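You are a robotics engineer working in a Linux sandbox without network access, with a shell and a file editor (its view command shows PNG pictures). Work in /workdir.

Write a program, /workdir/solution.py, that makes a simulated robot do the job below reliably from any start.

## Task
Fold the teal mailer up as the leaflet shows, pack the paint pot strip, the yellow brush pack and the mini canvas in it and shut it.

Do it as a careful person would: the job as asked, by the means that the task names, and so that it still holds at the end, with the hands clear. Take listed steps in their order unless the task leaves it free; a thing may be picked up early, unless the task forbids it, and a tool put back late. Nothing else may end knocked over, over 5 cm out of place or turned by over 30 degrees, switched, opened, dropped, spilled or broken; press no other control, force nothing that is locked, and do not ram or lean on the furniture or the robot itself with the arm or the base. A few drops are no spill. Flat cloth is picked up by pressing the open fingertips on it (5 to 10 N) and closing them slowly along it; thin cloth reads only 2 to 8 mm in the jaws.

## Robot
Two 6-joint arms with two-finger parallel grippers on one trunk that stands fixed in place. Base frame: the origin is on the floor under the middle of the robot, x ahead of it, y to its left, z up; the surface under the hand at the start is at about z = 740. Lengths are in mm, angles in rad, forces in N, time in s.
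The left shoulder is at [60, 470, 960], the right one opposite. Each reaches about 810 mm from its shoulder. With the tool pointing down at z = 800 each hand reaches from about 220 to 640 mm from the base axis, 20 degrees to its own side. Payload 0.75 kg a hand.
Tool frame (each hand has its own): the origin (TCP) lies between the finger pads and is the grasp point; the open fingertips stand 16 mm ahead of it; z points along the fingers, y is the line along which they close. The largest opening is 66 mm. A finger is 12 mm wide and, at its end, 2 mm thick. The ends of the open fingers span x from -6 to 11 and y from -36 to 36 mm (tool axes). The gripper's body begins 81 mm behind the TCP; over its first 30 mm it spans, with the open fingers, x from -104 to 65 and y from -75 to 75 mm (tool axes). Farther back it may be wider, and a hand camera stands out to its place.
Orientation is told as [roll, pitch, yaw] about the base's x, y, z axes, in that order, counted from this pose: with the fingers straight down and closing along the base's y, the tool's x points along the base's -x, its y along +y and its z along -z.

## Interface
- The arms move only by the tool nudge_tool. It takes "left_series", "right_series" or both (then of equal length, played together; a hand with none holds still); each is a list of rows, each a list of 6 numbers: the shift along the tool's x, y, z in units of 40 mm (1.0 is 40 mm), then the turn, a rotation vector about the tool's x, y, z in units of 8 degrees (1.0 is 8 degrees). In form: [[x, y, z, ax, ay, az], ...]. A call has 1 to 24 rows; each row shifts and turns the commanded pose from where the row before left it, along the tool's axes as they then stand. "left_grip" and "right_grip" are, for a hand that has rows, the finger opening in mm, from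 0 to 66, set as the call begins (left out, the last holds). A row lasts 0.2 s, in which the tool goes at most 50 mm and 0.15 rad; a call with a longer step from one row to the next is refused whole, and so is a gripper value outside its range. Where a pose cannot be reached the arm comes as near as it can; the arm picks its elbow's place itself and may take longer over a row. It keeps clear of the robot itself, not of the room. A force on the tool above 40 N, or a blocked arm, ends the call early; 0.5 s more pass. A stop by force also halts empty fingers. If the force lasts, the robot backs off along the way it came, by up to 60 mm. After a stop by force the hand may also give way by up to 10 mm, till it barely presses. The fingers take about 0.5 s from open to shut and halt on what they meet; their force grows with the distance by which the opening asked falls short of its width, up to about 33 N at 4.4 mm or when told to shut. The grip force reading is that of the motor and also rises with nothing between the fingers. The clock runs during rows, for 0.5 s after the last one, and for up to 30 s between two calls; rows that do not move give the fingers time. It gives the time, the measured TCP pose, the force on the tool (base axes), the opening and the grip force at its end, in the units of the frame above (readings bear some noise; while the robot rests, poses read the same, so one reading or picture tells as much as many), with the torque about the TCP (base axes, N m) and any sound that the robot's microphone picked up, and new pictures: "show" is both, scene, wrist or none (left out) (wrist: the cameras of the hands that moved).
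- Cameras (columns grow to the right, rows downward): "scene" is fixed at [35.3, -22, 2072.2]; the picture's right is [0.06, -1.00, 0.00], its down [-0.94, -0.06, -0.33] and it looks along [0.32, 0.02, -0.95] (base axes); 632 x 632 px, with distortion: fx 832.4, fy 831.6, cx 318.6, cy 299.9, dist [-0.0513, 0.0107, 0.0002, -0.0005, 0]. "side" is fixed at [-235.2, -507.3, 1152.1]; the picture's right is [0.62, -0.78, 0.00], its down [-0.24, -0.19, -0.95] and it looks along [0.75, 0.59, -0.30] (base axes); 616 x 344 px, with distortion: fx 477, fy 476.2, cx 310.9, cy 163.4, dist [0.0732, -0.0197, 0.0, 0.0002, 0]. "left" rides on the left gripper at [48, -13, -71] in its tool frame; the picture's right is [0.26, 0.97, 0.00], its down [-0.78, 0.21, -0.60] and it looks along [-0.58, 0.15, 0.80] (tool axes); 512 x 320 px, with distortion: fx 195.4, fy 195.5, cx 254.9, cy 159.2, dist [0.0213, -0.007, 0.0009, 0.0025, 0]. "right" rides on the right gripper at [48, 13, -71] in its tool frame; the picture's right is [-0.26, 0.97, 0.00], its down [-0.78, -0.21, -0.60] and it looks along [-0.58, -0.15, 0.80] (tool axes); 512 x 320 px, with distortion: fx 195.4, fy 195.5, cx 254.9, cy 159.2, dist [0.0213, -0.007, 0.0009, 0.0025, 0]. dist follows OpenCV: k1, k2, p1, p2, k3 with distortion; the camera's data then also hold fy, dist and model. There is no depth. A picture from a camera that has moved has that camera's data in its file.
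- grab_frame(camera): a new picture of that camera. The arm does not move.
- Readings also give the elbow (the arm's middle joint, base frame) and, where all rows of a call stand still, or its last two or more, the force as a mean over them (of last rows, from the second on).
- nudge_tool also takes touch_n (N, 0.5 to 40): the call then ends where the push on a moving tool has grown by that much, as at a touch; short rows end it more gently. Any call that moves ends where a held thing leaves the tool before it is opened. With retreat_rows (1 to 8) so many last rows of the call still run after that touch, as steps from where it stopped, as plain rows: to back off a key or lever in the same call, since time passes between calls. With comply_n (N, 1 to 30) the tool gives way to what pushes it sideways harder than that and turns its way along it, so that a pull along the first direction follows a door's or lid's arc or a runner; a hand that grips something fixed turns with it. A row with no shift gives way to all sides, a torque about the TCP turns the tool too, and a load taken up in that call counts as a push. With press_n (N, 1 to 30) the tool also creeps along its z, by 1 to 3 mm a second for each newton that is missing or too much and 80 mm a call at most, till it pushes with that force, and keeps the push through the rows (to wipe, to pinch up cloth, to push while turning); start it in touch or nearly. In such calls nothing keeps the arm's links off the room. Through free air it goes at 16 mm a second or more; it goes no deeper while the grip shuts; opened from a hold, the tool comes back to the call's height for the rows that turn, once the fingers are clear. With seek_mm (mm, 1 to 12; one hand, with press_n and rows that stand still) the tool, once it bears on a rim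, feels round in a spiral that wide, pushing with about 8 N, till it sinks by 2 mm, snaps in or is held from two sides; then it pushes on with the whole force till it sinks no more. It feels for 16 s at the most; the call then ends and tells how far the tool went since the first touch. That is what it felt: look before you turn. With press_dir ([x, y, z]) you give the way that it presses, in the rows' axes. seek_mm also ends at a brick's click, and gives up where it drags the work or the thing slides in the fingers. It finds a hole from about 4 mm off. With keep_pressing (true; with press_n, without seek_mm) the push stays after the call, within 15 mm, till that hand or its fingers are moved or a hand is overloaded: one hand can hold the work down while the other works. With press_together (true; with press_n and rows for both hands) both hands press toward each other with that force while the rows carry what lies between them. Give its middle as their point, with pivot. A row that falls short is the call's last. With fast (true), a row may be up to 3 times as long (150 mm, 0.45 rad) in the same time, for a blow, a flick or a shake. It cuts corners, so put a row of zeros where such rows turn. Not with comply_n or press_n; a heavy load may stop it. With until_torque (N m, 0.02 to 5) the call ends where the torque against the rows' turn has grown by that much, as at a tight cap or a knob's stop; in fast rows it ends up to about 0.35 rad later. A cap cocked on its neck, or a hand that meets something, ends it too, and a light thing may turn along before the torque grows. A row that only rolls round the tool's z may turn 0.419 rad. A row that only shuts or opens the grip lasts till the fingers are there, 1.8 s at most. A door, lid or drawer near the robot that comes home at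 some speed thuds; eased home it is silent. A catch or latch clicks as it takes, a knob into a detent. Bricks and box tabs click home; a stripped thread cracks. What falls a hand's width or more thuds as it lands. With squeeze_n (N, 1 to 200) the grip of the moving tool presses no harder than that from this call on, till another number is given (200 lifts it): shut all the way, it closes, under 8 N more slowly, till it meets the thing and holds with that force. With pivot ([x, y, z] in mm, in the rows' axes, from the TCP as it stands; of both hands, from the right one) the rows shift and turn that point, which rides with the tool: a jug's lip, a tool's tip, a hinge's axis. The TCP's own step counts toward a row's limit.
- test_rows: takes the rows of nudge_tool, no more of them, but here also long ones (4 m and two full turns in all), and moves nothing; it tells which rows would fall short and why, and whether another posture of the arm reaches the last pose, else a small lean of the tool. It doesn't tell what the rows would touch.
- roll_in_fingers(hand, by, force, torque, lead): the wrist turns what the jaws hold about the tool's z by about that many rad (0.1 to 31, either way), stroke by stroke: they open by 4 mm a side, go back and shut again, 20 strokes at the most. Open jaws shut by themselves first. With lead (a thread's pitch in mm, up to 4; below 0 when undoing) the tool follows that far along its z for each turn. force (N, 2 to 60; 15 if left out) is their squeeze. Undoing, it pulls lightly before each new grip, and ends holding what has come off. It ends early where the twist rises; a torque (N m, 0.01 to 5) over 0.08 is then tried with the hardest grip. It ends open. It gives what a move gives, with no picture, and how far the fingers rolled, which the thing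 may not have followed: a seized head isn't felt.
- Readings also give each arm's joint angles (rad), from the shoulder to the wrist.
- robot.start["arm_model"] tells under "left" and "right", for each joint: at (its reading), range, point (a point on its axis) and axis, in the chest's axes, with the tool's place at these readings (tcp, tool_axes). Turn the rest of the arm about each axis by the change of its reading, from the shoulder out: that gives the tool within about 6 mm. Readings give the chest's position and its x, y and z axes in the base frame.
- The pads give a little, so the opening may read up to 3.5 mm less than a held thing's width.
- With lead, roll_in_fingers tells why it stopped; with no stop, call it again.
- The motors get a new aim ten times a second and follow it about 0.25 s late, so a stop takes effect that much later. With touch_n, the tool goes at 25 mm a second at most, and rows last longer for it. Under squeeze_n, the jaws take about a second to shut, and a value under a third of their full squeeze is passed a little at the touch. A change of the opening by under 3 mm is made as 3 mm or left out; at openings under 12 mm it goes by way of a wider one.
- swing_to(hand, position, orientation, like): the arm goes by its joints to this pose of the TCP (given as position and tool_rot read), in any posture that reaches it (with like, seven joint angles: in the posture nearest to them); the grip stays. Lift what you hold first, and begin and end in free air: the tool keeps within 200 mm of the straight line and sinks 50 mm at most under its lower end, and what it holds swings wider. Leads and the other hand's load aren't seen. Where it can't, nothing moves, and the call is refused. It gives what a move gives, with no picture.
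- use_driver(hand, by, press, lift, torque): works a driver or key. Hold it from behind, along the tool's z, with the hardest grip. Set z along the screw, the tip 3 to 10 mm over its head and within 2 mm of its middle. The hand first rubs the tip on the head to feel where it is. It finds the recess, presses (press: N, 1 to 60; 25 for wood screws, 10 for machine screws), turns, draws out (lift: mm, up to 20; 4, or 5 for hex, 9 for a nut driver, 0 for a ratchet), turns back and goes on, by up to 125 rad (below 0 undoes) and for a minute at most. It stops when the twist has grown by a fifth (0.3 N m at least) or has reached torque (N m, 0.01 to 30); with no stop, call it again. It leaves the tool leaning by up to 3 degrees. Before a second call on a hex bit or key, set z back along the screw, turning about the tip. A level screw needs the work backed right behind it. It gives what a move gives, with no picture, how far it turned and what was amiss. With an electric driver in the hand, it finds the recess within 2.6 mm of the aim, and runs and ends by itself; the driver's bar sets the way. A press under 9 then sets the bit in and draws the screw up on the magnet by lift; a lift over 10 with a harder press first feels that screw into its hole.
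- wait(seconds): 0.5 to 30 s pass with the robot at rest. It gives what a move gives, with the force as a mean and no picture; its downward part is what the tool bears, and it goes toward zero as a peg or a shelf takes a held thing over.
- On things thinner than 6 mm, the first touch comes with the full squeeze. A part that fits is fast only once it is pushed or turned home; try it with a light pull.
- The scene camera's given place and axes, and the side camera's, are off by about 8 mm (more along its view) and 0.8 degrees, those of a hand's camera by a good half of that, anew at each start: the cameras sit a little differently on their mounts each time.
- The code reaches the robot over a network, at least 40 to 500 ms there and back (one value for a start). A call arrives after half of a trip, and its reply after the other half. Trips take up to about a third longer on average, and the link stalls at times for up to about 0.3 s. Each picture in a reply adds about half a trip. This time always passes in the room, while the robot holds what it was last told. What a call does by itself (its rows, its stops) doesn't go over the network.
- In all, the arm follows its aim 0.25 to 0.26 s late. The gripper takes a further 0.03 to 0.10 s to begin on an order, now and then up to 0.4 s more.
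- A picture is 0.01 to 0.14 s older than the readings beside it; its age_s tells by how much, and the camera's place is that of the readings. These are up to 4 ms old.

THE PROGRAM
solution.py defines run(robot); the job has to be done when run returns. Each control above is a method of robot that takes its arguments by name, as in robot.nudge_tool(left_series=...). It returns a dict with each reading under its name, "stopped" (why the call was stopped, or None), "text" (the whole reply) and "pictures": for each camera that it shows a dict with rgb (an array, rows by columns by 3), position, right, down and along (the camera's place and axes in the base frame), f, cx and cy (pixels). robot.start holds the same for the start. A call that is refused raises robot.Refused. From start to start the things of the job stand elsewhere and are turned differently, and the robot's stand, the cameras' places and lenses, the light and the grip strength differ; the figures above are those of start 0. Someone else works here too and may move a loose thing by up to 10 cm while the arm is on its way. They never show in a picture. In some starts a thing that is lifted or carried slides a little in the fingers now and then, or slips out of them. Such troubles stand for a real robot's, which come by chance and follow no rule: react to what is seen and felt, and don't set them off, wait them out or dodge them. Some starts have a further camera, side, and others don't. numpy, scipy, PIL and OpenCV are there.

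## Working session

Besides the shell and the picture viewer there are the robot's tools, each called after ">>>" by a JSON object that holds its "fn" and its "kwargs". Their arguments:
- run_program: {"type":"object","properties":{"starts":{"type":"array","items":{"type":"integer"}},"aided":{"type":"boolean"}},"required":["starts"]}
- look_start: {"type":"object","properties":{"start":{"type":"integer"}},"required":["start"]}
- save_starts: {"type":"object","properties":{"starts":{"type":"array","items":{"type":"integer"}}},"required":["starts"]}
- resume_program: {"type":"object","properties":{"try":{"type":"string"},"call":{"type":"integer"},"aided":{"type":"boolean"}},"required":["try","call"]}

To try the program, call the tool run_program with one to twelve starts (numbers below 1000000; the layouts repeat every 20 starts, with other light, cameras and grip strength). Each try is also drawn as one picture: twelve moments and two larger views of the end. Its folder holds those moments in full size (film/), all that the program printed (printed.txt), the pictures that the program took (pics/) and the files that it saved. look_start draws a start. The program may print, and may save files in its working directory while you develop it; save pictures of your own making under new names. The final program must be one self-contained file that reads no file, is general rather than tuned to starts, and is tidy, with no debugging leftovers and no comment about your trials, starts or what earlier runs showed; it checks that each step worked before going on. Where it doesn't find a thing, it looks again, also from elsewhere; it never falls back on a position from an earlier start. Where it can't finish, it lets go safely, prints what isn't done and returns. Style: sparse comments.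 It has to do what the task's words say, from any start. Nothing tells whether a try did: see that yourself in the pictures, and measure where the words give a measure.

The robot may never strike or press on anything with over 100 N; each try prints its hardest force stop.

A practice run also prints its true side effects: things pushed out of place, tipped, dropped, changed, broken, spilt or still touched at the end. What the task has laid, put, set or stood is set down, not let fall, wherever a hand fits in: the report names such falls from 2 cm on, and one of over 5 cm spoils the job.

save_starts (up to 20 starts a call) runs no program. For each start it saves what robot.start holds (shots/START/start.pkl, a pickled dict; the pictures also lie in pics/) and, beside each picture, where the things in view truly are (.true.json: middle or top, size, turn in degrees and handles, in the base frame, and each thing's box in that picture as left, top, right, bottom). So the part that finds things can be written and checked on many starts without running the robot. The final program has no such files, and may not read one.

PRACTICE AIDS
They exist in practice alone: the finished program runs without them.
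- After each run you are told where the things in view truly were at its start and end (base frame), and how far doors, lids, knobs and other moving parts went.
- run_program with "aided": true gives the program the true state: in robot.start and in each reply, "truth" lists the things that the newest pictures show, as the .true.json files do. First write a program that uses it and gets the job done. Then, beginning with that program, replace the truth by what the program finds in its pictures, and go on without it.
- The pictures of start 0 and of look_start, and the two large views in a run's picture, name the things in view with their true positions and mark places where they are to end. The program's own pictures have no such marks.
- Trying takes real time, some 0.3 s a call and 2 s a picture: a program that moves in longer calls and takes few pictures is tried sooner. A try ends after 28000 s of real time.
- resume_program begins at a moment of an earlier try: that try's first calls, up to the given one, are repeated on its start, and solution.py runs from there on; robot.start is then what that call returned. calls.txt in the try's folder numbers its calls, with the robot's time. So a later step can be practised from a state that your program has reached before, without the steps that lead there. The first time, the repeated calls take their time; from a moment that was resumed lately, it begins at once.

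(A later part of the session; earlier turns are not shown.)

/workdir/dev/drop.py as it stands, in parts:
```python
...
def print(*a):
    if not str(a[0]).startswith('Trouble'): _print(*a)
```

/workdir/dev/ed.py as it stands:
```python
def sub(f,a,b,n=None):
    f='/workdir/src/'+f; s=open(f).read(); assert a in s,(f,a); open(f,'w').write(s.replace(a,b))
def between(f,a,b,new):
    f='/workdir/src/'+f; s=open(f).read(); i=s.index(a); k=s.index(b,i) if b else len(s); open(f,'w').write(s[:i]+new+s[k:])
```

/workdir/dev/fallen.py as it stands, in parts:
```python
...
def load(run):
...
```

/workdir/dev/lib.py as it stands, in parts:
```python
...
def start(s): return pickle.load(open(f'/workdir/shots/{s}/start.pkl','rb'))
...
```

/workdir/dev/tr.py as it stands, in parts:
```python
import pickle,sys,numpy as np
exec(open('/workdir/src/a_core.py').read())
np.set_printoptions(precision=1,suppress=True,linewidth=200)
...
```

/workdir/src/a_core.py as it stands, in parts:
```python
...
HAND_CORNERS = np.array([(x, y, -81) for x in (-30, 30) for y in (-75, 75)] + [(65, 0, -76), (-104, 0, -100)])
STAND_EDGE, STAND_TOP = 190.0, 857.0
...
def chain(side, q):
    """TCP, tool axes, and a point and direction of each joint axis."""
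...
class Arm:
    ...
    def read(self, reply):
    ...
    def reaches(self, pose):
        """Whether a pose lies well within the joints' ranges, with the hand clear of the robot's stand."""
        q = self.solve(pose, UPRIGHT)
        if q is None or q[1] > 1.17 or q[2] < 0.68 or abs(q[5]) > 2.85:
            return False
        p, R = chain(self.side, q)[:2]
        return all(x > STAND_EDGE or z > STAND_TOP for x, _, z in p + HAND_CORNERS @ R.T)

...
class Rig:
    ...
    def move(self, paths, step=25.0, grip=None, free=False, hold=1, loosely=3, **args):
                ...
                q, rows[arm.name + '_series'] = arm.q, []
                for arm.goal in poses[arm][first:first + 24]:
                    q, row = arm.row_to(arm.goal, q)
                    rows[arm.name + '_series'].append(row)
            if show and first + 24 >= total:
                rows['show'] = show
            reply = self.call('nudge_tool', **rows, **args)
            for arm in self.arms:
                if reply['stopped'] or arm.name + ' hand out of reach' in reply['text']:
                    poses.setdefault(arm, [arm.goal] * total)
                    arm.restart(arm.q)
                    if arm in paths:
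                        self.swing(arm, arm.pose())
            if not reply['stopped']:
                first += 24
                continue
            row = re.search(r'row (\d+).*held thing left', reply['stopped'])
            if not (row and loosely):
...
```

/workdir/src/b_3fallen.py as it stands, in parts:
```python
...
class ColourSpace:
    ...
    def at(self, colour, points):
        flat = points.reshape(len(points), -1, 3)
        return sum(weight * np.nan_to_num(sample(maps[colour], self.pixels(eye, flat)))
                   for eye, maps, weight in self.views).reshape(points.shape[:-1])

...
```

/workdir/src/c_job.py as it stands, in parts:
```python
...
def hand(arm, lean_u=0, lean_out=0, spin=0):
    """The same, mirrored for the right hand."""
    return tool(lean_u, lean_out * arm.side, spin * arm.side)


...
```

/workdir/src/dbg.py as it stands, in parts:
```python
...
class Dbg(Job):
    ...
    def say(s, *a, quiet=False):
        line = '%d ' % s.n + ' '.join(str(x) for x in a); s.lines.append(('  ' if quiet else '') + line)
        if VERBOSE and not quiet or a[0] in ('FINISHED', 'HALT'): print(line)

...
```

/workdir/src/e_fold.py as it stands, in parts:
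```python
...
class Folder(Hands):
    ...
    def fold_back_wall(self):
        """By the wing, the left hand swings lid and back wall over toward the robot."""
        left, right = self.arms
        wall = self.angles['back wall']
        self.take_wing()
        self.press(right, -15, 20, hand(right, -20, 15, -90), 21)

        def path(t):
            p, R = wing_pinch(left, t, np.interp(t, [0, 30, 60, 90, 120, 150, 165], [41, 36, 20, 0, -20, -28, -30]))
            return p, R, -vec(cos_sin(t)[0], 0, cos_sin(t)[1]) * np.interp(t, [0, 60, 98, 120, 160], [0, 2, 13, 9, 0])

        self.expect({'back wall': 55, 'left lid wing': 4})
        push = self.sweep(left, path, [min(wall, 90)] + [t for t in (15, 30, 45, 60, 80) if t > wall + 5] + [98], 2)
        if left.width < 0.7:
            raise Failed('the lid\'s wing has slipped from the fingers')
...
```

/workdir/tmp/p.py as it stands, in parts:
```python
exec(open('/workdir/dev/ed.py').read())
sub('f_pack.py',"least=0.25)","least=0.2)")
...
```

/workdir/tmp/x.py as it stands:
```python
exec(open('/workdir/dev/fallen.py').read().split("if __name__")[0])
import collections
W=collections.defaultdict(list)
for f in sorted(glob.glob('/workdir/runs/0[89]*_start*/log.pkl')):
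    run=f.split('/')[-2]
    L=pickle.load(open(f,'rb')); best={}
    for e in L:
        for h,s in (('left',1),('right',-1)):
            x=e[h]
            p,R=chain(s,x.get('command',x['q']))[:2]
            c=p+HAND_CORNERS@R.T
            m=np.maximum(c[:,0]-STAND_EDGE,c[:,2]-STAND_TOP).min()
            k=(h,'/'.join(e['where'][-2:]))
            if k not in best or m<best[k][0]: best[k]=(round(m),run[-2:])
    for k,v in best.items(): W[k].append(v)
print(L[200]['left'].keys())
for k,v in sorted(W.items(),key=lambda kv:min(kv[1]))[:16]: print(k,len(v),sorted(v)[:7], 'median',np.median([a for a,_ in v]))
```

```bash
cd /workdir && sed -i "s/x.get('command',x\['q'\])/x['cmd']/" tmp/x.py && python3 tmp/x.py; python3 - <<'E'
import pickle,glob
n=0
for f in sorted(glob.glob('/workdir/runs/*/log.pkl')):
    try: L=pickle.load(open(f,'rb'))
    except Exception: continue
    for e in L:
        if "robot's body" in (e.get('text') or '') or "meet" in (e.get('text') or ''):
            print(f.split('/')[-2],e['n'],e['where'][-3:],[l[:200] for l in e['text'].split('\n') if 'meet' in l]); n+=1
E
grep -c "meet" runs/08[56]_start*/calls.txt | grep -v ":0"; head -3 runs/085_start200/calls.txt; sed -n '/def fold_ears/,/def fold_side_wall/p;/def fold_front_wall/,/def fold_ears/p' src/e_fold.py
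```

```text
dict_keys(['q', 'aim', 'cmd', 'way', 'felt', 'w', 'goal', 'cal', 'mount'])
('right', 'fold_back_wall/press') 30 [(-8, '58'), (2, '49'), (3, '49'), (4, '53'), (6, '38'), (7, '35'), (8, '43')] median 13.5
('right', 'fold_back_wall/unpress') 30 [(-5, '58'), (5, '49'), (6, '49'), (7, '53'), (8, '50'), (9, '35'), (10, '38')] median 16.0
('right', 'attempt/slide') 30 [(-1, '41'), (0, '30'), (4, '50'), (7, '43'), (9, '49'), (11, '52'), (12, '32')] median 23.0
('left', 'attempt/fold_ears') 29 [(0, '56'), (4, '32'), (4, '36'), (6, '30'), (8, '59'), (9, '48'), (9, '55')] median 18.0
('left', 'attempt/fold_front_wall') 29 [(1, '36'), (2, '56'), (4, '32'), (8, '59'), (11, '30'), (12, '37'), (12, '52')] median 17.0
('left', 'attempt/slide') 30 [(1, '42'), (2, '44'), (4, '33'), (4, '58'), (5, '43'), (5, '45'), (5, '59')] median 17.0
('right', 'attempt/fold_ears') 29 [(2, '38'), (4, '31'), (5, '59'), (6, '32'), (7, '30'), (8, '37'), (8, '52')] median 14.0
('right', 'fold_back_wall/sweep') 30 [(3, '58'), (5, '49'), (5, '49'), (7, '50'), (8, '38'), (8, '53'), (10, '35')] median 15.0
('right', 'press/swing') 1 [(3, '58')] median 3.0
('right', 'put_aside/take') 30 [(3, '59'), (5, '37'), (6, '57'), (14, '48'), (23, '54'), (27, '49'), (27, '49')] median 116.5
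('right', 'seat_in_fingers/seat_in_fingers') 31 [(3, '59'), (5, '37'), (6, '57'), (14, '48'), (23, '54'), (27, '49'), (27, '49')] median 68.0
('right', 'spot/spot') 31 [(18, '48'), (31, '37'), (31, '59'), (33, '49'), (33, '49'), (33, '57'), (44, '43')] median 67.0
('right', 'put_aside/approach') 22 [(18, '48'), (24, '54'), (31, '59'), (32, '57'), (33, '49'), (33, '49'), (44, '43')] median 110.5
('right', 'ease/sweep') 30 [(19, '38'), (19, '51'), (19, '52'), (21, '31'), (22, '59'), (23, '32'), (23, '48')] median 27.5
('right', 'crease_front_wall/press') 29 [(19, '38'), (19, '51'), (19, '52'), (21, '31'), (25, '30'), (25, '40'), (26, '32')] median 30.0
('right', 'crease_front_wall/unpress') 29 [(21, '51'), (22, '38'), (22, '52'), (23, '31'), (25, '59'), (26, '32'), (27, '48')] median 30.0
1 1.7 s swing_to
2 3.3 s swing_to
3 3.6 s grab_frame
    def fold_front_wall(self):
        """The left hand pushes the front wall over in the crook of its open jaws."""
        left, right = self.arms
        self.move({left: left.route(self.at((-100, 60, 130), hand(left, -5, 5, -90))),
                   right: right.route(self.at((-10, -170, 100), hand(right, 0, 25, 0)))}, grip={left: 36}, free=True)
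        self.press(right, 20, -128, hand(right, 0, 29, 0), 19, via=50)
        begin = np.clip(self.angles['front wall'] - 5, 15, 70)

        def axes(t):
            R = hand(left, np.interp(t, [95, 140], [-13, -28]), 20, -90)
            return R, 18 * jaw(R, vec(1, 0, 0))

        def path(t):
            (c, s), (R, beside) = cos_sin(t), axes(t)
            along = vec(-c, 0, s)
            p = vec(-61.5, -66, CARD / 2) + beside - 2.15 * vec(s, 0, c)
            p += 58.5 * along + vec(3.4, 0, -12.6) if t < 75 else 46 * along
            return p, R, -along * np.interp(t, [28, 60, 90, 130], [8, 6, 3, 0])

        p, R, _ = path(begin)
        self.reach({left: left.route(self.at(p + vec(-12, 0, 60), R)) + [self.at(p + vec(-10, 0, 2), R)]}, step=10)
        self.move(self.braced(left, [self.at(p, R), self.at(*path(begin))]), step=4)
        self.expect({'front wall': 92, 'left front ear': -38, 'right front ear': -38})
        self.sweep(left, path, [begin] + [t for t in (40, 57, 75, 95, 115, 140) if t > begin + 4], 4)
        self.bear_down(left, -1, lambda t, force: self.at(*path(t)[:2], -force * UP), 159, axes(150)[1])
        self.ease(left, path, [159, 82])
        self.move({left: [left.goal.shifted((-10, 0, 5)), left.goal.shifted((-15, 20, 70))]}, step=10)
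        self.unpress(right)

    def fold_ears(self, arm):
    def fold_ears(self, arm):
        self.clasp(self.other(arm))
        for end, wall in ((-1, 'front'), (1, 'back')):
            name = '%s %s ear' % (arm.name, wall)

            def path(t):
                R = hand(arm, end * np.interp(t, [20, 100], [6, -13]), np.interp(t, [40, 100], [47, 55]),
                         np.interp(t, [-58, 0], [-76 if end < 0 else -90, -90]))
                u, v = np.interp(t, [-10, 60, 100], [71, 84, 82]), np.interp(t, [30, 80], [149, 144])
                p, M = on_panel(name, {wall + ' wall': 90, name: max(t, 0)}, end * u, arm.side * v)
                return p + touching(-M[:, 2], R) + vec(-end, 0.38 * arm.side, 0) * min(t, 0), R, np.zeros(3)

            if self.angles[name] < EAR_IN:
                start = self.at(*path(-58))
                self.reach({arm: arm.route(start.backed(60).shifted(30 * UP)) + [start]}, grip={arm: 0}, tolerance=3)
                self.expect({name: 87})
                self.sweep(arm, path, [-58, -10, 25, 60, 100, 130, 145, 153], 2, most=5, step=6)
                self.pause(4)
                self.ease(arm, path, [153, 74], step=10)
                self.move({arm: arm.goal.backed(70)}, free=True)
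        self.unclasp(self.other(arm))

    def fold_side_wall(self, arm):Traceback (most recent call last):
  File "<stdin>", line 8, in <module>
KeyError: 'where'
```

```bash
cd /workdir && cat > tmp/e.py <<'E'
exec(open('/workdir/dev/ed.py').read())
sub('a_core.py',"""                if reply['stopped'] or arm.name + ' hand out of reach' in reply['text']:
""","""                short = arm.name + ' hand out of reach' in reply['text']
                if short and not reply['stopped'] and arm.goal.force[2] < -8:
                    arm.lost = True  # it goes on pressing as hard as it can
                elif short or reply['stopped']:
""")
E
python3 tmp/e.py; grep -n "STOP_AFTER" src/dbg.py; dev/mk - - "STOP_AFTER = 'the back wall'"; cat > tmp/x.py <<'E'
exec(open('/workdir/dev/fallen.py').read().split("if __name__")[0])
for f in sorted(glob.glob('/workdir/runs/0[89]*_start*/log.pkl')):
    run=f.split('/')[-2]
    try: L,j=load(run)
    except Exception: continue
    E=[e for e in L if e['where']==['fold_back_wall','press']]
    if not E: continue
    e=E[-1]; j.place=e['place']; j.right.cal=e['right']['cal']
    p,R=chain(-1,e['right']['cmd'])[:2]; c=p+HAND_CORNERS@R.T
    m=np.maximum(c[:,0]-STAND_EDGE,c[:,2]-STAND_TOP).min()
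    R=hand(j.right,-20,15,-90)
    print(run,round(m),[u for u in range(-45,10,1) if j.right.reaches(j.at((u,20,0),R))][:1],end=' | ')
E
python3 tmp/x.py
```

```text
11:STOP_AFTER = None
120:        if STOP_AFTER and STOP_AFTER in what: raise Halt('stop')
087_start30 13 [-31] | 087_start31 15 [-38] | 087_start32 15 [-31] | 087_start33 12 [-31] | 087_start35 7 [-30] | 087_start36 24 [-45] | 087_start37 16 [-40] | 087_start38 6 [-29] | 089_start40 13 [-36] | 089_start41 14 [-31] | 089_start42 31 [-45] | 089_start43 8 [-28] | 089_start44 26 [-45] | 089_start45 19 [-36] | 089_start46 16 [-38] | 089_start47 12 [-36] | 090_start48 17 [-34] | 090_start49 3 [-24] | 090_start50 9 [-25] | 090_start51 16 [-40] | 090_start52 14 [-37] | 090_start53 4 [-28] | 090_start54 14 [-38] | 090_start55 13 [-30] | 091_start49 2 [-24] | 091_start54 10 [-32] | 091_start56 33 [-45] | 091_start57 15 [-38] | 091_start58 -8 [-17] | 091_start59 13 [-36] | 
```

>>> {"fn": "run_program", "kwargs": {"starts": [58], "aided": true}}

```text
start 58: the program ran to its end; ended at 316 s after 173 calls; force stops 0; side effects: none; picture: runs/092_start58/film.png
truly, at the start (base frame, mm): teal mailer middle [296.0, -3.0, 741.0], turned -87.0 degrees; paint pot strip middle [330.0, 306.0, 749.0], turned 127.0 degrees; teal mailer inside top [300.0, -3.0, 743.0], turned -87.0 degrees; yellow brush pack middle [543.0, -291.0, 748.0], turned 88.0 degrees; mini canvas middle [455.0, -252.0, 748.0], turned -152.0 degrees; teal mailer right inner wall middle [308.0, -201.0, 741.0], turned to 0.0 degrees (shut 90.0, open 0.0); teal mailer right wall top middle [306.0, -169.0, 741.0], turned to 0.0 degrees (shut 90.0, open 0.0); teal mailer right outer wall middle [304.0, -136.0, 741.0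], turned to 0.0 degrees (shut 90.0, open 0.0); teal mailer right back ear middle [393.0, -125.0, 741.0], turned to 0.0 degrees (shut 90.0, open 0.0); teal mailer right front ear middle [214.0, -136.0, 741.0], turned to -0.0 degrees (shut 90.0, open 0.0); teal mailer left outer wall middle [288.0, 130.0, 741.0], turned to 0.0 degrees (shut 90.0, open 0.0); teal mailer left wall top middle [286.0, 162.0, 741.0], turned to 0.0 degrees (shut 90.0, open 0.0); teal mailer left front ear middle [199.0, 119.0, 741.0], turned to -0.0 degrees (shut 90.0, open 0.0); teal mailer right lid wing middle [484.0, -106.0, 741.0], turned to 0.0 degrees (shut 90.0, open 0.0); teal mailer left inner wall middle [284.0, 195.0, 741.0], turned to 0.0 degrees (shut 90.0, open 0.0); teal mailer left back ear middle [378.0, 129.0, 741.0], turned to 0.0 degrees (shut 90.0, open 0.0)
truly, at the end (base frame, mm): teal mailer middle [316.0, 4.0, 741.0], turned -96.0 degrees; paint pot strip middle [451.0, 452.0, 749.0], turned -180.0 degrees; teal mailer inside top [320.0, 4.0, 743.0], turned -96.0 degrees; yellow brush pack middle [502.0, -448.0, 748.0], turned 0.0 degrees; mini canvas middle [323.0, -450.0, 748.0], turned -179.0 degrees; teal mailer right inner wall middle [295.0, -193.0, 742.0], turned to 0.1 degrees (shut 90.0, open 0.0); teal mailer left inner wall middle [337.0, 201.0, 742.0], turned to 0.1 degrees (shut 90.0, open 0.0); teal mailer right lid wing middle [370.0, -116.0, 862.0], turned to 0.3 degrees (shut 90.0, open 0.0); teal mailer right wall top middle [298.0, -161.0, 742.0], turned to -0.1 degrees (shut 90.0, open 0.0); teal mailer left wall top middle [333.0, 169.0, 742.0], turned to -0.1 degrees (shut 90.0, open 0.0); teal mailer left front ear middle [240.0, 140.0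, 742.0], turned to 1.2 degrees (shut 90.0, open 0.0); teal mailer left lid wing middle [392.0, 111.0, 862.0], turned to 4.9 degrees (shut 90.0, open 0.0); teal mailer right outer wall middle [302.0, -128.0, 742.0], turned to 0.1 degrees (shut 90.0, open 0.0); teal mailer left outer wall middle [330.0, 137.0, 742.0], turned to 0.6 degrees (shut 90.0, open 0.0); teal mailer right front ear middle [213.0, -113.0, 742.0], turned to 0.1 degrees (shut 90.0, open 0.0); teal mailer right back ear middle [384.0, -123.0, 769.0], turned to -44.6 degrees (shut 90.0, open 0.0)
truly, parts that move: teal mailer right inner wall turns from 90 (shut) to 0 (open) degrees: 0 at the start, 0 to 0.2 on the way, 0.1 at the end; teal mailer right wall top turns from 90 (shut) to 0 (open) degrees: 0 at the start, -0.1 to 0 on the way, -0.1 at the end; teal mailer right outer wall turns from 90 (shut) to 0 (open) degrees: 0 at the start, 0 to 0.1 on the way, 0.1 at the end; teal mailer right back ear turns from 90 (shut) to 0 (open) degrees: 0 at the start, -78.8 to 0.1 on the way, -44.6 at the end; teal mailer right front ear turns from 90 (shut) to 0 (open) degrees: -0 at the start, -0 to 0.1 on the way, 0.1 at the end; teal mailer left outer wall turns from 90 (shut) to 0 (open) degrees: 0 at the start, 0 to 1.8 on the way, 0.6 at the end; teal mailer left wall top turns from 90 (shut) to 0 (open) degrees: 0 at the start, -0.2 to 0 on the way, -0.1 at the end; teal mailer left front ear turns from 90 (shut) to 0 (open) degrees: -0 at the start, -0 to 1.2 on the way, 1.2 at the end
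173 HALT stop
```

```bash
cd /workdir; sed -n '/> the back wall/,$p' runs/092_start58/lines.txt | cut -c1-175 | head -40; python3 - <<'E'
import pickle
for e in pickle.load(open('/workdir/runs/092_start58/log.pkl','rb')):
    if 'out of reach' in e['text']: print(e['n'],e['where'],[l for l in e['text'].split('\n') if 'out of reach' in l])
E
diff -r old/src_090 src
```

```text
  126 > the back wall
  127 fold_back_wall/take_wing L [ 30 245 129] e[0 1 0] F[-4  1  1] w25.9 | box [0 1 0] t0 z1 llw=37
  128 fold_back_wall/take_wing L [134 192  88] e[1 1 0] F[-4  1  1] w25.9 | box [0 1 0] t0 z1 llw=37
  129 fold_back_wall/take_wing L [169 135  40] e[ 1  0 -1] F[-5  2  2] w25.9 | box [0 1 0] t0 z1 llw=37
  130 fold_back_wall/take_wing L [170 110  15] e[ 2  1 -1] F[-6  3  2] w25.9 | box [0 1 0] t0 z1 llw=37
  131 fold_back_wall/take_wing L [168 109  16] e[0 1 0] F[-4  2  2] w25.9 | box [0 1 0] t0 z1 llw=37
  132 take_wing/pinch L [169 108  16] e[1 0 0] F[-3  2  4] w1.8 | box [ 2 -1  0] t0 z1 llw=41
  133 fold_back_wall/press R [-16  19  91] e[-1 -1  1] F[-1 -5  0] w0.0 | box [ 2 -1  0] t0 z1 llw=41
  134 fold_back_wall/press R [-16  21  15] e[-1  1  1] F[-2 -5  2] w0.0 | box [ 2 -1  0] t0 z1 llw=41
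  135 fold_back_wall/press R [-16  20   8] e[-1  0  5] F[-3 -6 16] w0.0 | box [ 2 -1  0] t0 z0 llw=42
  136 fold_back_wall/press R [-17  20   8] e[0 0 0] F[ 3  3 24] w0.0 | box [ 2 -1  0] t0 z0 llw=42
  137 fold_back_wall/sweep L [163 109  41] e[ 2  0 -1] F[ 8 -6 -7] w1.8 | R [-17  20   8] e[0 0 0] F[-4 -5 21] w0.0 | box [ 2 -1  0] t0 z0 bw=13 llw=38
  138 fold_back_wall/sweep L [149 111  64] e[ 2  1 -2] F[ 8 -3 -5] w1.8 | R [-17  21   8] e[-1  1  0] F[-2  0 11] w0.0 | box [1 0 1] t0 z1 bw=25 llw=36 lid=5
  139 fold_back_wall/sweep L [131 112  85] e[1 1 1] F[ 8 -1 -5] w2.0 | R [-17  20   8] e[-1  1  0] F[-2  2 13] w0.0 | box [1 0 1] t0 z0 bw=42 llw=28 lid=5
  140 fold_back_wall/sweep L [109 113  99] e[1 0 2] F[5 0 3] w2.0 | R [-17  20   8] e[-1  1  0] F[-2  2 12] w0.0 | box [1 0 1] t0 z0 bw=56 llw=20 lid=6
  141 fold_back_wall/sweep L [ 79 113 109] e[ 1 -1  3] F[ 5 -1 10] w2.0 | R [-17  20   8] e[-1  1  0] F[-1  1 10] w0.0 | box [1 0 1] t0 z0 bw=76 llw=7 lid=5
  142 fold_back_wall/sweep L [ 53 113 111] e[ 5 -1  4] F[ 0 -1 16] w2.0 | R [-18  21   8] e[-1  1  0] F[ 1  4 22] w0.0 | box [1 0 1] t0 z0 bw=91 llw=-4 lid=7
  143 fold_back_wall/unpress R [-20  15  18] e[ 1 -1 -1] F[ 2  5 -3] w0.0 | box [1 0 1] t0 z1 bw=92 llw=-5 lid=7
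  144 fold_back_wall/unpress R [-20  14  27] e[ 0 -3 -2] F[ 2  5 -3] w0.0 | box [1 0 1] t0 z1 bw=92 llw=-5 lid=7
  145 attempt/fold_back_wall R [ -79 -240  171] e[1 0 1] F[ 2  4 -1] w0.0 | box [0 0 0] t0 z1 bw=93 llw=-5 lid=6
  146 fold_back_wall/sweep L [ 23 112 105] e[ 1 -1  4] F[0 0 9] w1.8 | box [-1  1  0] t0 z1 bw=112 llw=-16 lid=4
  147 fold_back_wall/sweep L [ -3 111  88] e[-3 -2  0] F[0 0 6] w2.0 | box [ 1  0 -1] t0 z0 bw=133 llw=-22
  148 fold_back_wall/sweep L [-17 110  76] e[ 4 -2  7] F[2 0 7] w2.0 | box [ 1  0 -1] t0 z0 bw=138 llw=-24 lid=10
  149 attempt/fold_back_wall R [  -1 -181  170] e[-1 -1  0] F[-3 -2 -1] w0.0 | box [ 1  0 -1] t0 z0 bw=140 lbe=-9 llw=-25 lid=8
  150 attempt/fold_back_wall R [ 28 -20  39] e[-3  0  1] F[1 0 3] w0.0 | box [ 1  0 -1] t0 z0 bw=141 lbe=-11 llw=-25 lid=7 rbe=-11
  151 attempt/fold_back_wall R [ 29 -20  38] e[-1  0  0] F[-3 -4  2] w0.0 | box [ 1  0 -1] t0 z0 bw=142 lbe=-12 llw=-25 lid=7 rbe=-12
  152 fold_back_wall/bear_down L [-24 110  68] e[ 1 -2  3] F[2 1 1] w2.0 | R [ 27 -20  33] e[5 0 5] F[ 2  1 20] w0.0 | box [ 1  0 -1] t0 z0 bw=147 lbe=-23 llw=-27 rbe=-23
  153 fold_back_wall/bear_down L [-25 109  67] e[-1 -2  2] F[ 3 -3 -4] w1.8 | R [ 25 -20  31] e[4 0 4] F[ 1  0 21] w0.0 | box [ 1  0 -1] t0 z0 bw=150 lbe=-32 llw=-28 rbe=-32
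  154 fold_back_wall/bear_down L [-28 109  63] e[-1 -2  2] F[ 3 -5 -5] w1.8 | R [ 23 -20  29] e[3 0 3] F[ 1  0 22] w0.0 | box [ 1  0 -1] t0 z0 bw=153 lbe=-45 llw=-28 rbe=-45
  155 fold_back_wall/bear_down L [-34 109  54] e[-2 -2 -1] F[ 1 -5  0] w1.8 | R [ 20 -19  23] e[2 1 0] F[ 2  3 20] w0.0 | box [0 1 0] t0 z0 bw=160 lbe=-70 llw=-29 lid=-5 rbe=-
  156 fold_back_wall/bear_down L [-36 109  49] e[ 1 -2  5] F[0 0 8] w2.2 | R [ 20 -19  21] e[3 1 3] F[ 3  2 24] w0.0 | box [0 1 0] t0 z0 bw=162 lbe=-78 llw=-28 lid=-4 rbe=-78
  157 fold_back_wall/bear_down L [-36 109  49] e[ 1 -2  5] F[ 0 -1  7] w2.2 | R [ 19 -19  21] e[3 1 3] F[ 3  2 24] w0.0 | box [0 1 0] t0 z0 bw=162 lbe=-79 llw=-28 lid=-4 rbe=-
  158 fold_back_wall/bear_down L [-36 110  49] e[ 1 -2  5] F[0 0 8] w2.2 | R [ 19 -19  21] e[3 1 3] F[ 3  2 24] w0.0 | box [0 1 0] t0 z0 bw=163 lbe=-79 llw=-28 lid=-4 rbe=-79
  159 fold_back_wall/bear_down L [-36 109  49] e[ 1 -2  4] F[0 0 8] w2.3 | R [ 19 -19  21] e[3 1 3] F[ 3  2 23] w0.0 | box [0 1 0] t0 z0 bw=163 lbe=-79 llw=-28 lid=-4 rbe=-79
  160 fold_back_wall/bear_down L [-36 110  49] e[ 1 -2  4] F[0 0 8] w2.3 | R [ 19 -19  21] e[3 1 3] F[ 3  2 23] w0.0 | box [0 1 0] t0 z0 bw=163 lbe=-79 llw=-28 lid=-4 rbe=-79
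  161 fold_back_wall/bear_down R [ 20 -20  22] e[4 0 4] F[-1 -4  3] w0.0 | box [0 1 0] t0 z0 bw=162 lbe=-79 llw=-27 rbe=-79
  163 attempt/fold_back_wall R [ -61 -239  150] e[-1  1  0] F[3 2 0] w0.0 | box [1 0 0] t0 z1 bw=160 lbe=-74 llw=-27 tf=-15
  164 ease/sweep L [ 14 113  98] e[-1  0  0] F[-5  2  7] w2.0 | box [-2  2 -3] t0 z1 bw=124 lbe=-45 llw=-17 tf=-4
  165 ease/sweep L [ 68 113 110] e[ 0 -1  3] F[ 4 -1  3] w1.8 | box [-6  5 -6] t2 z4 bw=88 lbe=-45 llw=9 tf=-4
  166 fold_back_wall/release_wing L [ 68 112 112] e[ 0 -2  4] F[-2  0 -1] w59.9 | box [-5  4 -6] t0 z0 bw=88 lbe=-45 llw=5 tf=-4
diff -r old/src_090/a_core.py src/a_core.py
331c331,334
<                 if reply['stopped'] or arm.name + ' hand out of reach' in reply['text']:
---
>                 short = arm.name + ' hand out of reach' in reply['text']
>                 if short and not reply['stopped'] and arm.goal.force[2] < -8:
>                     arm.lost = True  # it goes on pressing as hard as it can
>                 elif short or reply['stopped']:
diff -r old/src_090/b_3fallen.py src/b_3fallen.py
3c3,4
< SURE_FALLEN = {STRIP: 0.2, BRUSHES: 0.4, CANVAS: 0.45}
---
> BREAK_EVEN = {STRIP: 0.2, BRUSHES: 0.4, CANVAS: 0.45}
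> SURE_FALLEN = {**BREAK_EVEN, CANVAS: 0.8}  # the strip's white rings look much like a canvas
121c122
<         return cover(place) @ (SURE_FALLEN[name], -1) - outline + unrest(place) / 1000
---
>         return cover(place) @ (BREAK_EVEN[name], -1) - outline + unrest(place) / 1000
diff -r old/src_090/f_pack.py src/f_pack.py
56a57
>         areas = [((480, y), 300, TABLE) for y in (300, -300)]
58a60,62
>             score, place = max((find_item(views[0], name, *area) for area in areas), key=trust)
>             if score > SURE[name] and not any(self.in_tray(p, 8) for p in item_outline(name, place)):
>                 return place
60c64
<             if score > SURE_FALLEN[name] / 2:
---
>             if score > BREAK_EVEN[name] / 2:
62d65
<         areas = [((480, y), 300, TABLE) for y in (300, -300)]
131c134
<             if score < least:
---
>             if score < (SURE[name] if name in self.upset else least):
```

```bash
cd /workdir && cat > tmp/e.py <<'E'
exec(open('/workdir/dev/ed.py').read())
sub('e_fold.py',"""        self.press(right, -15, 20, hand(right, -20, 15, -90), 21)
""","""        R = hand(right, -20, 15, -90)
        u = next((u for u in range(-15, 0, 3) if right.reaches(self.at((u - 14, 20, 0), R))), 0)
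        self.press(right, u, 20, R, 21)
""")
E
python3 tmp/e.py; cat > dev/short.py <<'E'
STOP_AFTER = 'the back wall'
_press = Dbg.press
def press(s, arm, u, v, R, force, via=90):
    if v == 20:
        first = [t for t in s.robot.start['truth'] if t['name'] == 'teal mailer'][0]
        forced = abs(first['centre'][1] + 3) > 2
        if forced: u = next(u for u in range(-60, 0) if arm.reaches(s.at((u, 20, 0), R))) - 1
        s.say('PRESS AT', u, 'forced' if forced else 'adaptive')
    _press(s, arm, u, v, R, force, via)
Dbg.press = press
E
dev/mk short
```

```text
(no output)
```

>>> {"fn": "run_program", "kwargs": {"starts": [58,49,53], "aided": true}}

```text
start 58: the program ran to its end; ended at 314 s after 175 calls; force stops 0; side effects: none; picture: runs/093_start58/film.png
truly, at the start (base frame, mm): teal mailer middle [296.0, -3.0, 741.0], turned -87.0 degrees; paint pot strip middle [330.0, 306.0, 749.0], turned 127.0 degrees; teal mailer inside top [300.0, -3.0, 743.0], turned -87.0 degrees; yellow brush pack middle [543.0, -291.0, 748.0], turned 88.0 degrees; mini canvas middle [455.0, -252.0, 748.0], turned -152.0 degrees; teal mailer right inner wall middle [308.0, -201.0, 741.0], turned to 0.0 degrees (shut 90.0, open 0.0); teal mailer right wall top middle [306.0, -169.0, 741.0], turned to 0.0 degrees (shut 90.0, open 0.0); teal mailer right outer wall middle [304.0, -136.0, 741.0], turned to 0.0 degrees (shut 90.0, open 0.0); teal mailer right back ear middle [393.0, -125.0, 741.0], turned to 0.0 degrees (shut 90.0, open 0.0); teal mailer right front ear middle [214.0, -136.0, 741.0], turned to -0.0 degrees (shut 90.0, open 0.0); teal mailer left outer wall middle [288.0, 130.0, 741.0], turned to 0.0 degrees (shut 90.0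, open 0.0); teal mailer left wall top middle [286.0, 162.0, 741.0], turned to 0.0 degrees (shut 90.0, open 0.0); teal mailer left front ear middle [199.0, 119.0, 741.0], turned to -0.0 degrees (shut 90.0, open 0.0); teal mailer right lid wing middle [484.0, -106.0, 741.0], turned to 0.0 degrees (shut 90.0, open 0.0); teal mailer left inner wall middle [284.0, 195.0, 741.0], turned to 0.0 degrees (shut 90.0, open 0.0); teal mailer left back ear middle [378.0, 129.0, 741.0], turned to 0.0 degrees (shut 90.0, open 0.0)
truly, at the end (base frame, mm): teal mailer middle [314.0, 4.0, 742.0], turned -96.0 degrees; paint pot strip middle [451.0, 452.0, 749.0], turned 180.0 degrees; teal mailer inside top [318.0, 4.0, 743.0], turned -96.0 degrees; yellow brush pack middle [501.0, -448.0, 748.0], turned 0.0 degrees; mini canvas middle [323.0, -449.0, 748.0], turned -180.0 degrees; teal mailer right inner wall middle [295.0, -193.0, 742.0], turned to 0.1 degrees (shut 90.0, open 0.0); teal mailer left inner wall middle [334.0, 202.0, 742.0], turned to 0.1 degrees (shut 90.0, open 0.0); teal mailer right lid wing middle [369.0, -115.0, 862.0], turned to 0.3 degrees (shut 90.0, open 0.0); teal mailer right wall top middle [298.0, -161.0, 742.0], turned to -0.1 degrees (shut 90.0, open 0.0); teal mailer left wall top middle [331.0, 169.0, 742.0], turned to -0.0 degrees (shut 90.0, open 0.0); teal mailer left front ear middle [238.0, 140.0, 742.0], turned to 1.3 degrees (shut 90.0, open 0.0); teal mailer left lid wing middle [390.0, 111.0, 862.0], turned to 4.8 degrees (shut 90.0, open 0.0); teal mailer left outer wall middle [327.0, 137.0, 742.0], turned to 0.5 degrees (shut 90.0, open 0.0); teal mailer right outer wall middle [302.0, -128.0, 742.0], turned to -0.0 degrees (shut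 90.0, open 0.0); teal mailer right front ear middle [213.0, -114.0, 742.0], turned to 0.1 degrees (shut 90.0, open 0.0); teal mailer right back ear middle [384.0, -123.0, 769.0], turned to -43.6 degrees (shut 90.0, open 0.0)
truly, parts that move: teal mailer right inner wall turns from 90 (shut) to 0 (open) degrees: 0 at the start, 0 to 0.2 on the way, 0.1 at the end; teal mailer right wall top turns from 90 (shut) to 0 (open) degrees: 0 at the start, -0.2 to 0 on the way, -0.1 at the end; teal mailer right outer wall turns from 90 (shut) to 0 (open) degrees: 0 at the start, 0 to 0.1 on the way, -0 at the end; teal mailer right back ear turns from 90 (shut) to 0 (open) degrees: 0 at the start, -77.8 to 0.1 on the way, -43.6 at the end; teal mailer right front ear turns from 90 (shut) to 0 (open) degrees: -0 at the start, -0 to 0.1 on the way, 0.1 at the end; teal mailer left outer wall turns from 90 (shut) to 0 (open) degrees: 0 at the start, 0 to 2.6 on the way, 0.5 at the end; teal mailer left wall top turns from 90 (shut) to 0 (open) degrees: 0 at the start, -0.1 to 0 on the way, -0 at the end; teal mailer left front ear turns from 90 (shut) to 0 (open) degrees: -0 at the start, -0 to 1.3 on the way, 1.3 at the end
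175 HALT stop

start 49: the program ran to its end; ended at 347 s after 168 calls; force stops 0; side effects: none; picture: runs/093_start49/film.png
truly, at the start (base frame, mm): teal mailer middle [301.0, -62.0, 741.0], turned -56.0 degrees; paint pot strip middle [527.0, 270.0, 749.0], turned -125.0 degrees; teal mailer inside top [304.0, -60.0, 743.0], turned -56.0 degrees; yellow brush pack middle [523.0, -328.0, 748.0], turned -6.0 degrees; mini canvas middle [279.0, -337.0, 748.0], turned -174.0 degrees; teal mailer back wall middle [376.0, -11.0, 741.0], turned to -0.0 degrees (shut 90.0, open 0.0); teal mailer left back ear middle [304.0, 94.0, 741.0], turned to 0.0 degrees (shut 90.0, open 0.0); teal mailer left lid wing middle [388.0, 134.0, 741.0], turned to 0.0 degrees (shut 90.0, open 0.0); teal mailer lid middle [451.0, 38.0, 741.0], turned to -0.0 degrees (shut 90.0, open 0.0); teal mailer right inner wall middle [411.0, -227.0, 741.0], turned to 0.0 degrees (shut 90.0, open 0.0); teal mailer left outer wall middle [227.0, 48.0, 741.0], turned to 0.0 degrees (shut 90.0, open 0.0); teal mailer right wall top middle [393.0, -200.0, 741.0], turned to 0.0 degrees (shut 90.0, open 0.0); teal mailer left wall top middle [208.0, 76.0, 741.0], turned to 0.0 degrees (shut 90.0, open 0.0); teal mailer left inner wall middle [190.0, 103.0, 741.0], turned to 0.0 degrees (shut 90.0, open 0.0); teal mailer tuck flap middle [522.0, 86.0, 741.0], turned to -0.0 degrees (shut 90.0, open 0.0); teal mailer right outer wall middle [375.0, -173.0, 741.0], turned to 0.0 degrees (shut 90.0, open 0.0)
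truly, at the end (base frame, mm): teal mailer middle [313.0, -6.0, 742.0], turned -96.0 degrees; paint pot strip middle [458.0, 447.0, 749.0], turned -1.0 degrees; teal mailer inside top [317.0, -7.0, 743.0], turned -96.0 degrees; yellow brush pack middle [497.0, -455.0, 748.0], turned 180.0 degrees; mini canvas middle [320.0, -455.0, 748.0], turned 179.0 degrees; teal mailer right inner wall middle [291.0, -203.0, 742.0], turned to 0.2 degrees (shut 90.0, open 0.0); teal mailer left inner wall middle [335.0, 191.0, 742.0], turned to 0.0 degrees (shut 90.0, open 0.0); teal mailer right lid wing middle [367.0, -127.0, 862.0], turned to 0.3 degrees (shut 90.0, open 0.0); teal mailer right wall top middle [295.0, -171.0, 742.0], turned to -0.0 degrees (shut 90.0, open 0.0); teal mailer left wall top middle [332.0, 159.0, 742.0], turned to 0.0 degrees (shut 90.0, open 0.0); teal mailer left lid wing middle [390.0, 100.0, 862.0], turned to 4.9 degrees (shut 90.0, open 0.0); teal mailer left front ear middle [238.0, 130.0, 743.0], turned to 1.3 degrees (shut 90.0, open 0.0); teal mailer right outer wall middle [299.0, -138.0, 742.0], turned to -0.1 degrees (shut 90.0, open 0.0); teal mailer left outer wall middle [328.0, 126.0, 742.0], turned to 0.4 degrees (shut 90.0, open 0.0); teal mailer right front ear middle [210.0, -123.0, 742.0], turned to 0.0 degrees (shut 90.0, open 0.0); teal mailer right back ear middle [381.0, -134.0, 769.0], turned to -44.3 degrees (shut 90.0, open 0.0)
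truly, parts that move: teal mailer back wall turns from 90 (shut) to 0 (open) degrees: -0 at the start, -0.1 to 162.1 on the way, 88.1 at the end; teal mailer left back ear turns from 90 (shut) to 0 (open) degrees: 0 at the start, -78.1 to 0.1 on the way, -44.4 at the end; teal mailer left lid wing turns from 90 (shut) to 0 (open) degrees: 0 at the start, -27.3 to 81 on the way, 4.9 at the end; teal mailer lid turns from 90 (shut) to 0 (open) degrees: -0 at the start, -4 to 9.4 on the way, -1 at the end; teal mailer right inner wall turns from 90 (shut) to 0 (open) degrees: 0 at the start, 0 to 0.2 on the way, 0.2 at the end; teal mailer left outer wall turns from 90 (shut) to 0 (open) degrees: 0 at the start, 0 to 2.8 on the way, 0.4 at the end; teal mailer right wall top turns from 90 (shut) to 0 (open) degrees: 0 at the start, -0.1 to 0 on the way, -0 at the end; teal mailer left wall top turns from 90 (shut) to 0 (open) degrees: 0 at the start, 0 to 0 on the way, 0 at the end
168 HALT stop

start 53: the program ran to its end; ended at 321 s after 185 calls; force stops 0; side effects: none; picture: runs/093_start53/film.png
truly, at the start (base frame, mm): teal mailer middle [307.0, -22.0, 741.0], turned -82.0 degrees; paint pot strip middle [467.0, 380.0, 749.0], turned 76.0 degrees; teal mailer inside top [311.0, -22.0, 743.0], turned -82.0 degrees; yellow brush pack middle [541.0, -344.0, 748.0], turned 149.0 degrees; mini canvas middle [347.0, -329.0, 748.0], turned -162.0 degrees; teal mailer right wall top middle [330.0, -186.0, 741.0], turned to 0.0 degrees (shut 90.0, open 0.0); teal mailer right inner wall middle [335.0, -218.0, 741.0], turned to 0.0 degrees (shut 90.0, open 0.0); teal mailer right outer wall middle [326.0, -154.0, 741.0], turned to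 0.0 degrees (shut 90.0, open 0.0); teal mailer right back ear middle [414.0, -135.0, 741.0], turned to 0.0 degrees (shut 90.0, open 0.0); teal mailer right front ear middle [236.0, -161.0, 741.0], turned to -0.0 degrees (shut 90.0, open 0.0); teal mailer right lid wing middle [503.0, -109.0, 741.0], turned to 0.0 degrees (shut 90.0, open 0.0); teal mailer back wall middle [397.0, -9.0, 741.0], turned to -0.0 degrees (shut 90.0, open 0.0); teal mailer front wall middle [217.0, -35.0, 741.0], turned to 0.0 degrees (shut 90.0, open 0.0); teal mailer left outer wall middle [288.0, 110.0, 741.0], turned to 0.0 degrees (shut 90.0, open 0.0); teal mailer lid middle [486.0, 3.0, 741.0], turned to -0.0 degrees (shut 90.0, open 0.0); teal mailer left front ear middle [200.0, 91.0, 741.0], turned to -0.0 degrees (shut 90.0, open 0.0)
truly, at the end (base frame, mm): teal mailer middle [323.0, 4.0, 741.0], turned -95.0 degrees; paint pot strip middle [450.0, 455.0, 749.0], turned -179.0 degrees; teal mailer inside top [327.0, 3.0, 743.0], turned -95.0 degrees; yellow brush pack middle [499.0, -444.0, 748.0], turned 0.0 degrees; mini canvas middle [322.0, -449.0, 748.0], turned -179.0 degrees; teal mailer right inner wall middle [305.0, -194.0, 742.0], turned to 0.1 degrees (shut 90.0, open 0.0); teal mailer left inner wall middle [341.0, 201.0, 742.0], turned to 0.1 degrees (shut 90.0, open 0.0); teal mailer right lid wing middle [378.0, -115.0, 862.0], turned to 0.3 degrees (shut 90.0, open 0.0); teal mailer right wall top middle [308.0, -161.0, 742.0], turned to -0.1 degrees (shut 90.0, open 0.0); teal mailer left wall top middle [338.0, 169.0, 742.0], turned to -0.1 degrees (shut 90.0, open 0.0); teal mailer left front ear middle [245.0, 139.0, 743.0], turned to 1.4 degrees (shut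 90.0, open 0.0); teal mailer left lid wing middle [397.0, 111.0, 862.0], turned to 4.9 degrees (shut 90.0, open 0.0); teal mailer left outer wall middle [335.0, 136.0, 742.0], turned to 0.6 degrees (shut 90.0, open 0.0); teal mailer right outer wall middle [311.0, -129.0, 742.0], turned to 0.1 degrees (shut 90.0, open 0.0); teal mailer right front ear middle [222.0, -115.0, 742.0], turned to 0.0 degrees (shut 90.0, open 0.0); teal mailer right back ear middle [393.0, -122.0, 769.0], turned to -44.3 degrees (shut 90.0, open 0.0)
truly, parts that move: teal mailer right wall top turns from 90 (shut) to 0 (open) degrees: 0 at the start, -0.2 to 0 on the way, -0.1 at the end; teal mailer right inner wall turns from 90 (shut) to 0 (open) degrees: 0 at the start, 0 to 0.2 on the way, 0.1 at the end; teal mailer right outer wall turns from 90 (shut) to 0 (open) degrees: 0 at the start, 0 to 0.1 on the way, 0.1 at the end; teal mailer right back ear turns from 90 (shut) to 0 (open) degrees: 0 at the start, -78.4 to 0.1 on the way, -44.3 at the end; teal mailer right front ear turns from 90 (shut) to 0 (open) degrees: -0 at the start, -0 to -0 on the way, 0 at the end; teal mailer right lid wing turns from 90 (shut) to 0 (open) degrees: 0 at the start, 0 to 0.3 on the way, 0.3 at the end; teal mailer back wall turns from 90 (shut) to 0 (open) degrees: -0 at the start, -0.1 to 162.2 on the way, 88.5 at the end; teal mailer front wall turns from 90 (shut) to 0 (open) degrees: 0 at the start, 0 to 0.9 on the way, 0.8 at the end
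185 HALT stop
```

```bash
cd /workdir && for s in 58 49 53; do echo == $s; sed -n '/PRESS AT/,$p' runs/093_start$s/lines.txt | cut -c1-150 | sed -n '1p;4,13p'; python3 - $s <<'E'
import pickle,sys
for e in pickle.load(open('/workdir/runs/093_start%s/log.pkl'%sys.argv[1],'rb')):
    if 'out of reach' in e['text']: print(e['n'],e['where'],[l[60:] for l in e['text'].split('\n') if 'out of reach' in l])
E
done
```

```text
== 58
133 PRESS AT -9 adaptive
  136 press/press R [-8 21 15] e[1 1 1] F[ 0 -1  1] w0.0 | box [ 1 -1  0] t0 z1 llw=41
  137 press/press R [-9 20 14] e[0 0 0] F[0 0 2] w0.0 | box [ 1 -1  0] t0 z1 llw=41
  138 press/press R [-9 20  8] e[0 0 5] F[-5 -7 16] w0.0 | box [ 1 -1  0] t0 z0 llw=42
  139 press/press R [-10  20   8] e[0 0 0] F[ 1  1 25] w0.0 | box [ 1 -1  0] t0 z0 llw=42
  140 fold_back_wall/sweep L [161 108  41] e[ 0 -1 -2] F[ 8 -5 -5] w1.8 | R [-10  20   8] e[-1  0  0] F[-2 -2 22] w0.0 | box [0 0 0] t0 z0 bw=13 llw=3
  141 fold_back_wall/sweep L [147 111  64] e[ 0  1 -2] F[ 7 -2 -6] w1.8 | R [-11  21   8] e[-2  1  0] F[-3  0 13] w0.0 | box [0 0 1] t0 z0 bw=26 llw=3
  142 fold_back_wall/sweep L [130 112  83] e[ 1  0 -1] F[ 7 -1 -5] w1.8 | R [-11  21   8] e[-2  1  0] F[-3 -2 11] w0.0 | box [0 0 1] t0 z0 bw=40 llw=2
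  143 fold_back_wall/sweep L [109 113  98] e[1 0 1] F[ 5 -2  2] w2.0 | R [-11  21   8] e[-2  1  0] F[-3  0 16] w0.0 | box [0 0 1] t0 z0 bw=55 llw=20 l
  144 fold_back_wall/sweep L [ 77 113 109] e[-1  0  3] F[ 4 -2  9] w2.0 | R [-11  21   8] e[-2  1  0] F[-3 -1 14] w0.0 | box [0 0 1] t0 z0 bw=77 llw=7
  145 fold_back_wall/sweep L [ 51 113 111] e[ 2 -1  4] F[ 2 -3  8] w2.0 | R [-11  21   8] e[-2  1  0] F[ 1  4 21] w0.0 | box [0 0 1] t0 z0 bw=92 llw=-
== 49
128 PRESS AT -26 forced
  131 press/press R [-27  19   6] e[-1 -1  3] F[-3 -6 13] w0.0 | box [ 1 -1  0] t0 z0 llw=41
  132 press/press R [-27  20   6] e[0 0 0] F[ 0  0 23] w0.0 | box [ 1 -1  0] t0 z0 llw=41
  133 fold_back_wall/sweep L [163 108  43] e[ 2 -1  1] F[ 8 -5 -5] w1.9 | R [-27  20   6] e[0 0 0] F[-5 -5 22] w0.0 | box [ 2 -1  0] t0 z0 bw=12 llw=3
  134 fold_back_wall/sweep L [150 111  65] e[ 3  1 -1] F[ 7 -3 -6] w1.9 | R [-27  20   7] e[0 1 1] F[-1  0 13] w0.0 | box [1 0 1] t1 z2 bw=22 llw=36 l
  135 fold_back_wall/sweep L [132 113  85] e[2 1 1] F[ 6  1 -3] w1.9 | R [-27  20   7] e[0 1 0] F[-3 -1 11] w0.0 | box [1 0 1] t1 z1 bw=39 llw=29 lid=
  136 fold_back_wall/sweep L [110 114  98] e[2 1 0] F[ 4 -1  2] w1.9 | R [-27  20   6] e[-1  1  0] F[-2 -1 11] w0.0 | box [1 0 1] t0 z0 bw=55 llw=21 l
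  137 fold_back_wall/sweep L [ 81 115 108] e[3 1 1] F[ 5 -1  8] w1.9 | R [-28  20   6] e[-1  1  0] F[-5 -1 12] w0.0 | box [1 0 1] t0 z0 bw=74 llw=8 li
  138 fold_back_wall/sweep L [ 53 115 110] e[4 1 3] F[ 1  0 16] w1.9 | R [-28  20   6] e[-1  1  0] F[ 1  5 13] w0.0 | box [1 0 1] t0 z0 bw=93 llw=-4 l
  139 fold_back_wall/unpress R [-29  17  17] e[2 0 0] F[ 2  5 -3] w0.0 | box [1 0 1] t0 z1 bw=93 llw=-4 lid=6
  140 fold_back_wall/unpress R [-29  16  26] e[ 2 -1 -1] F[ 2  5 -3] w0.0 | box [0 0 1] t0 z1 bw=93 llw=-4 lid=6
== 53
140 PRESS AT -30 forced
  143 press/press R [-28  18  14] e[ 2 -2  0] F[1 0 1] w0.0 | box [0 1 0] t0 z1 llw=41
  144 press/press R [-30  18  12] e[ 0 -2 -2] F[ 0 -1  2] w0.0 | box [0 1 0] t0 z1 llw=41
  145 press/press R [-30  18  13] e[ 0 -2 -1] F[ 0  1 -2] w0.0 | box [0 1 0] t0 z1 llw=41
  146 press/press R [-30  20   8] e[0 0 5] F[-2 -3 14] w0.0 | box [0 1 0] t0 z0 llw=42
  147 press/press R [-31  20   7] e[0 0 0] F[ 1  2 20] w0.0 | box [0 1 0] t0 z0 llw=42
  148 fold_back_wall/sweep L [163 110  41] e[ 2  0 -1] F[ 9 -5 -6] w1.9 | R [-31  20   7] e[0 0 0] F[-4 -3 20] w0.0 | box [0 1 0] t0 z1 bw=12 llw=39
  149 fold_back_wall/sweep L [151 112  64] e[ 3  2 -2] F[ 9 -2 -5] w1.9 | R [-31  21   8] e[-1  1  0] F[-3  0 12] w0.0 | box [0 3 1] t1 z1 bw=22 llw=3
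  150 fold_back_wall/sweep L [133 114  84] e[4 2 0] F[ 9  0 -3] w1.9 | R [-31  21   8] e[-1  1  0] F[-4 -1  9] w0.0 | box [0 3 1] t0 z1 bw=37 llw=29 l
  151 fold_back_wall/sweep L [112 115  99] e[4 2 2] F[6 2 4] w1.9 | R [-31  21   7] e[-1  1  0] F[-4 -4 11] w0.0 | box [0 3 1] t0 z0 bw=51 llw=21 lid=
  152 fold_back_wall/sweep L [ 81 116 111] e[4 2 5] F[ 5  2 12] w1.9 | R [-31  21   7] e[-1  1  0] F[-3  1 12] w0.0 | box [0 3 1] t0 z0 bw=71 llw=7 li
147 ['press', 'press'] ["ow 4 (row 4: the arm would meet the robot's body; short by 6.0 mm and 0.017 rad)"]
```

```bash
cd /workdir && cat src/[a-h]_*.py > solution.py && cp solution.py old/solution_094.py && cp -r src old/src_094 && wc -l solution.py && awk 'length>120{print FILENAME": "FNR": "length}' solution.py; python3 -m pyflakes solution.py 2>&1 | head; grep -n "#" solution.py; grep -n "print(\|open(\|pickle\|truth\|import " solution.py; python3 - <<'E'
import ast,re
s=open('/workdir/solution.py').read(); t=ast.parse(s)
names=[n.name for n in ast.walk(t) if isinstance(n,(ast.FunctionDef,ast.ClassDef))]
names+=[x.id for n in t.body if isinstance(n,ast.Assign) for tg in n.targets for x in ast.walk(tg) if isinstance(x,ast.Name)]
print('unused:',[n for n in set(names) if len(re.findall(r'\b'+n+r'\b',s))<2])
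E
```

```text
1940 solution.py
python3.13: No module named pyflakes
333:                    arm.lost = True  # it goes on pressing as hard as it can
809:SURE_FALLEN = {**BREAK_EVEN, CANVAS: 0.8}  # the strip's white rings look much like a canvas
6:import itertools
7:import re
8:from contextlib import suppress
9:from functools import partial
11:import cv2
12:import numpy as np
13:from scipy.optimize import least_squares, minimize
14:from scipy.spatial import KDTree
15:from scipy.spatial.transform import Rotation
1913:            print('Trouble with %s: %s' % (what, trouble))
1940:        print('Gave up: %s. Not done: %s.' % (trouble, ', '.join(s[0] for s in job.steps() if s[0] not in job.done)))
unused: []
```

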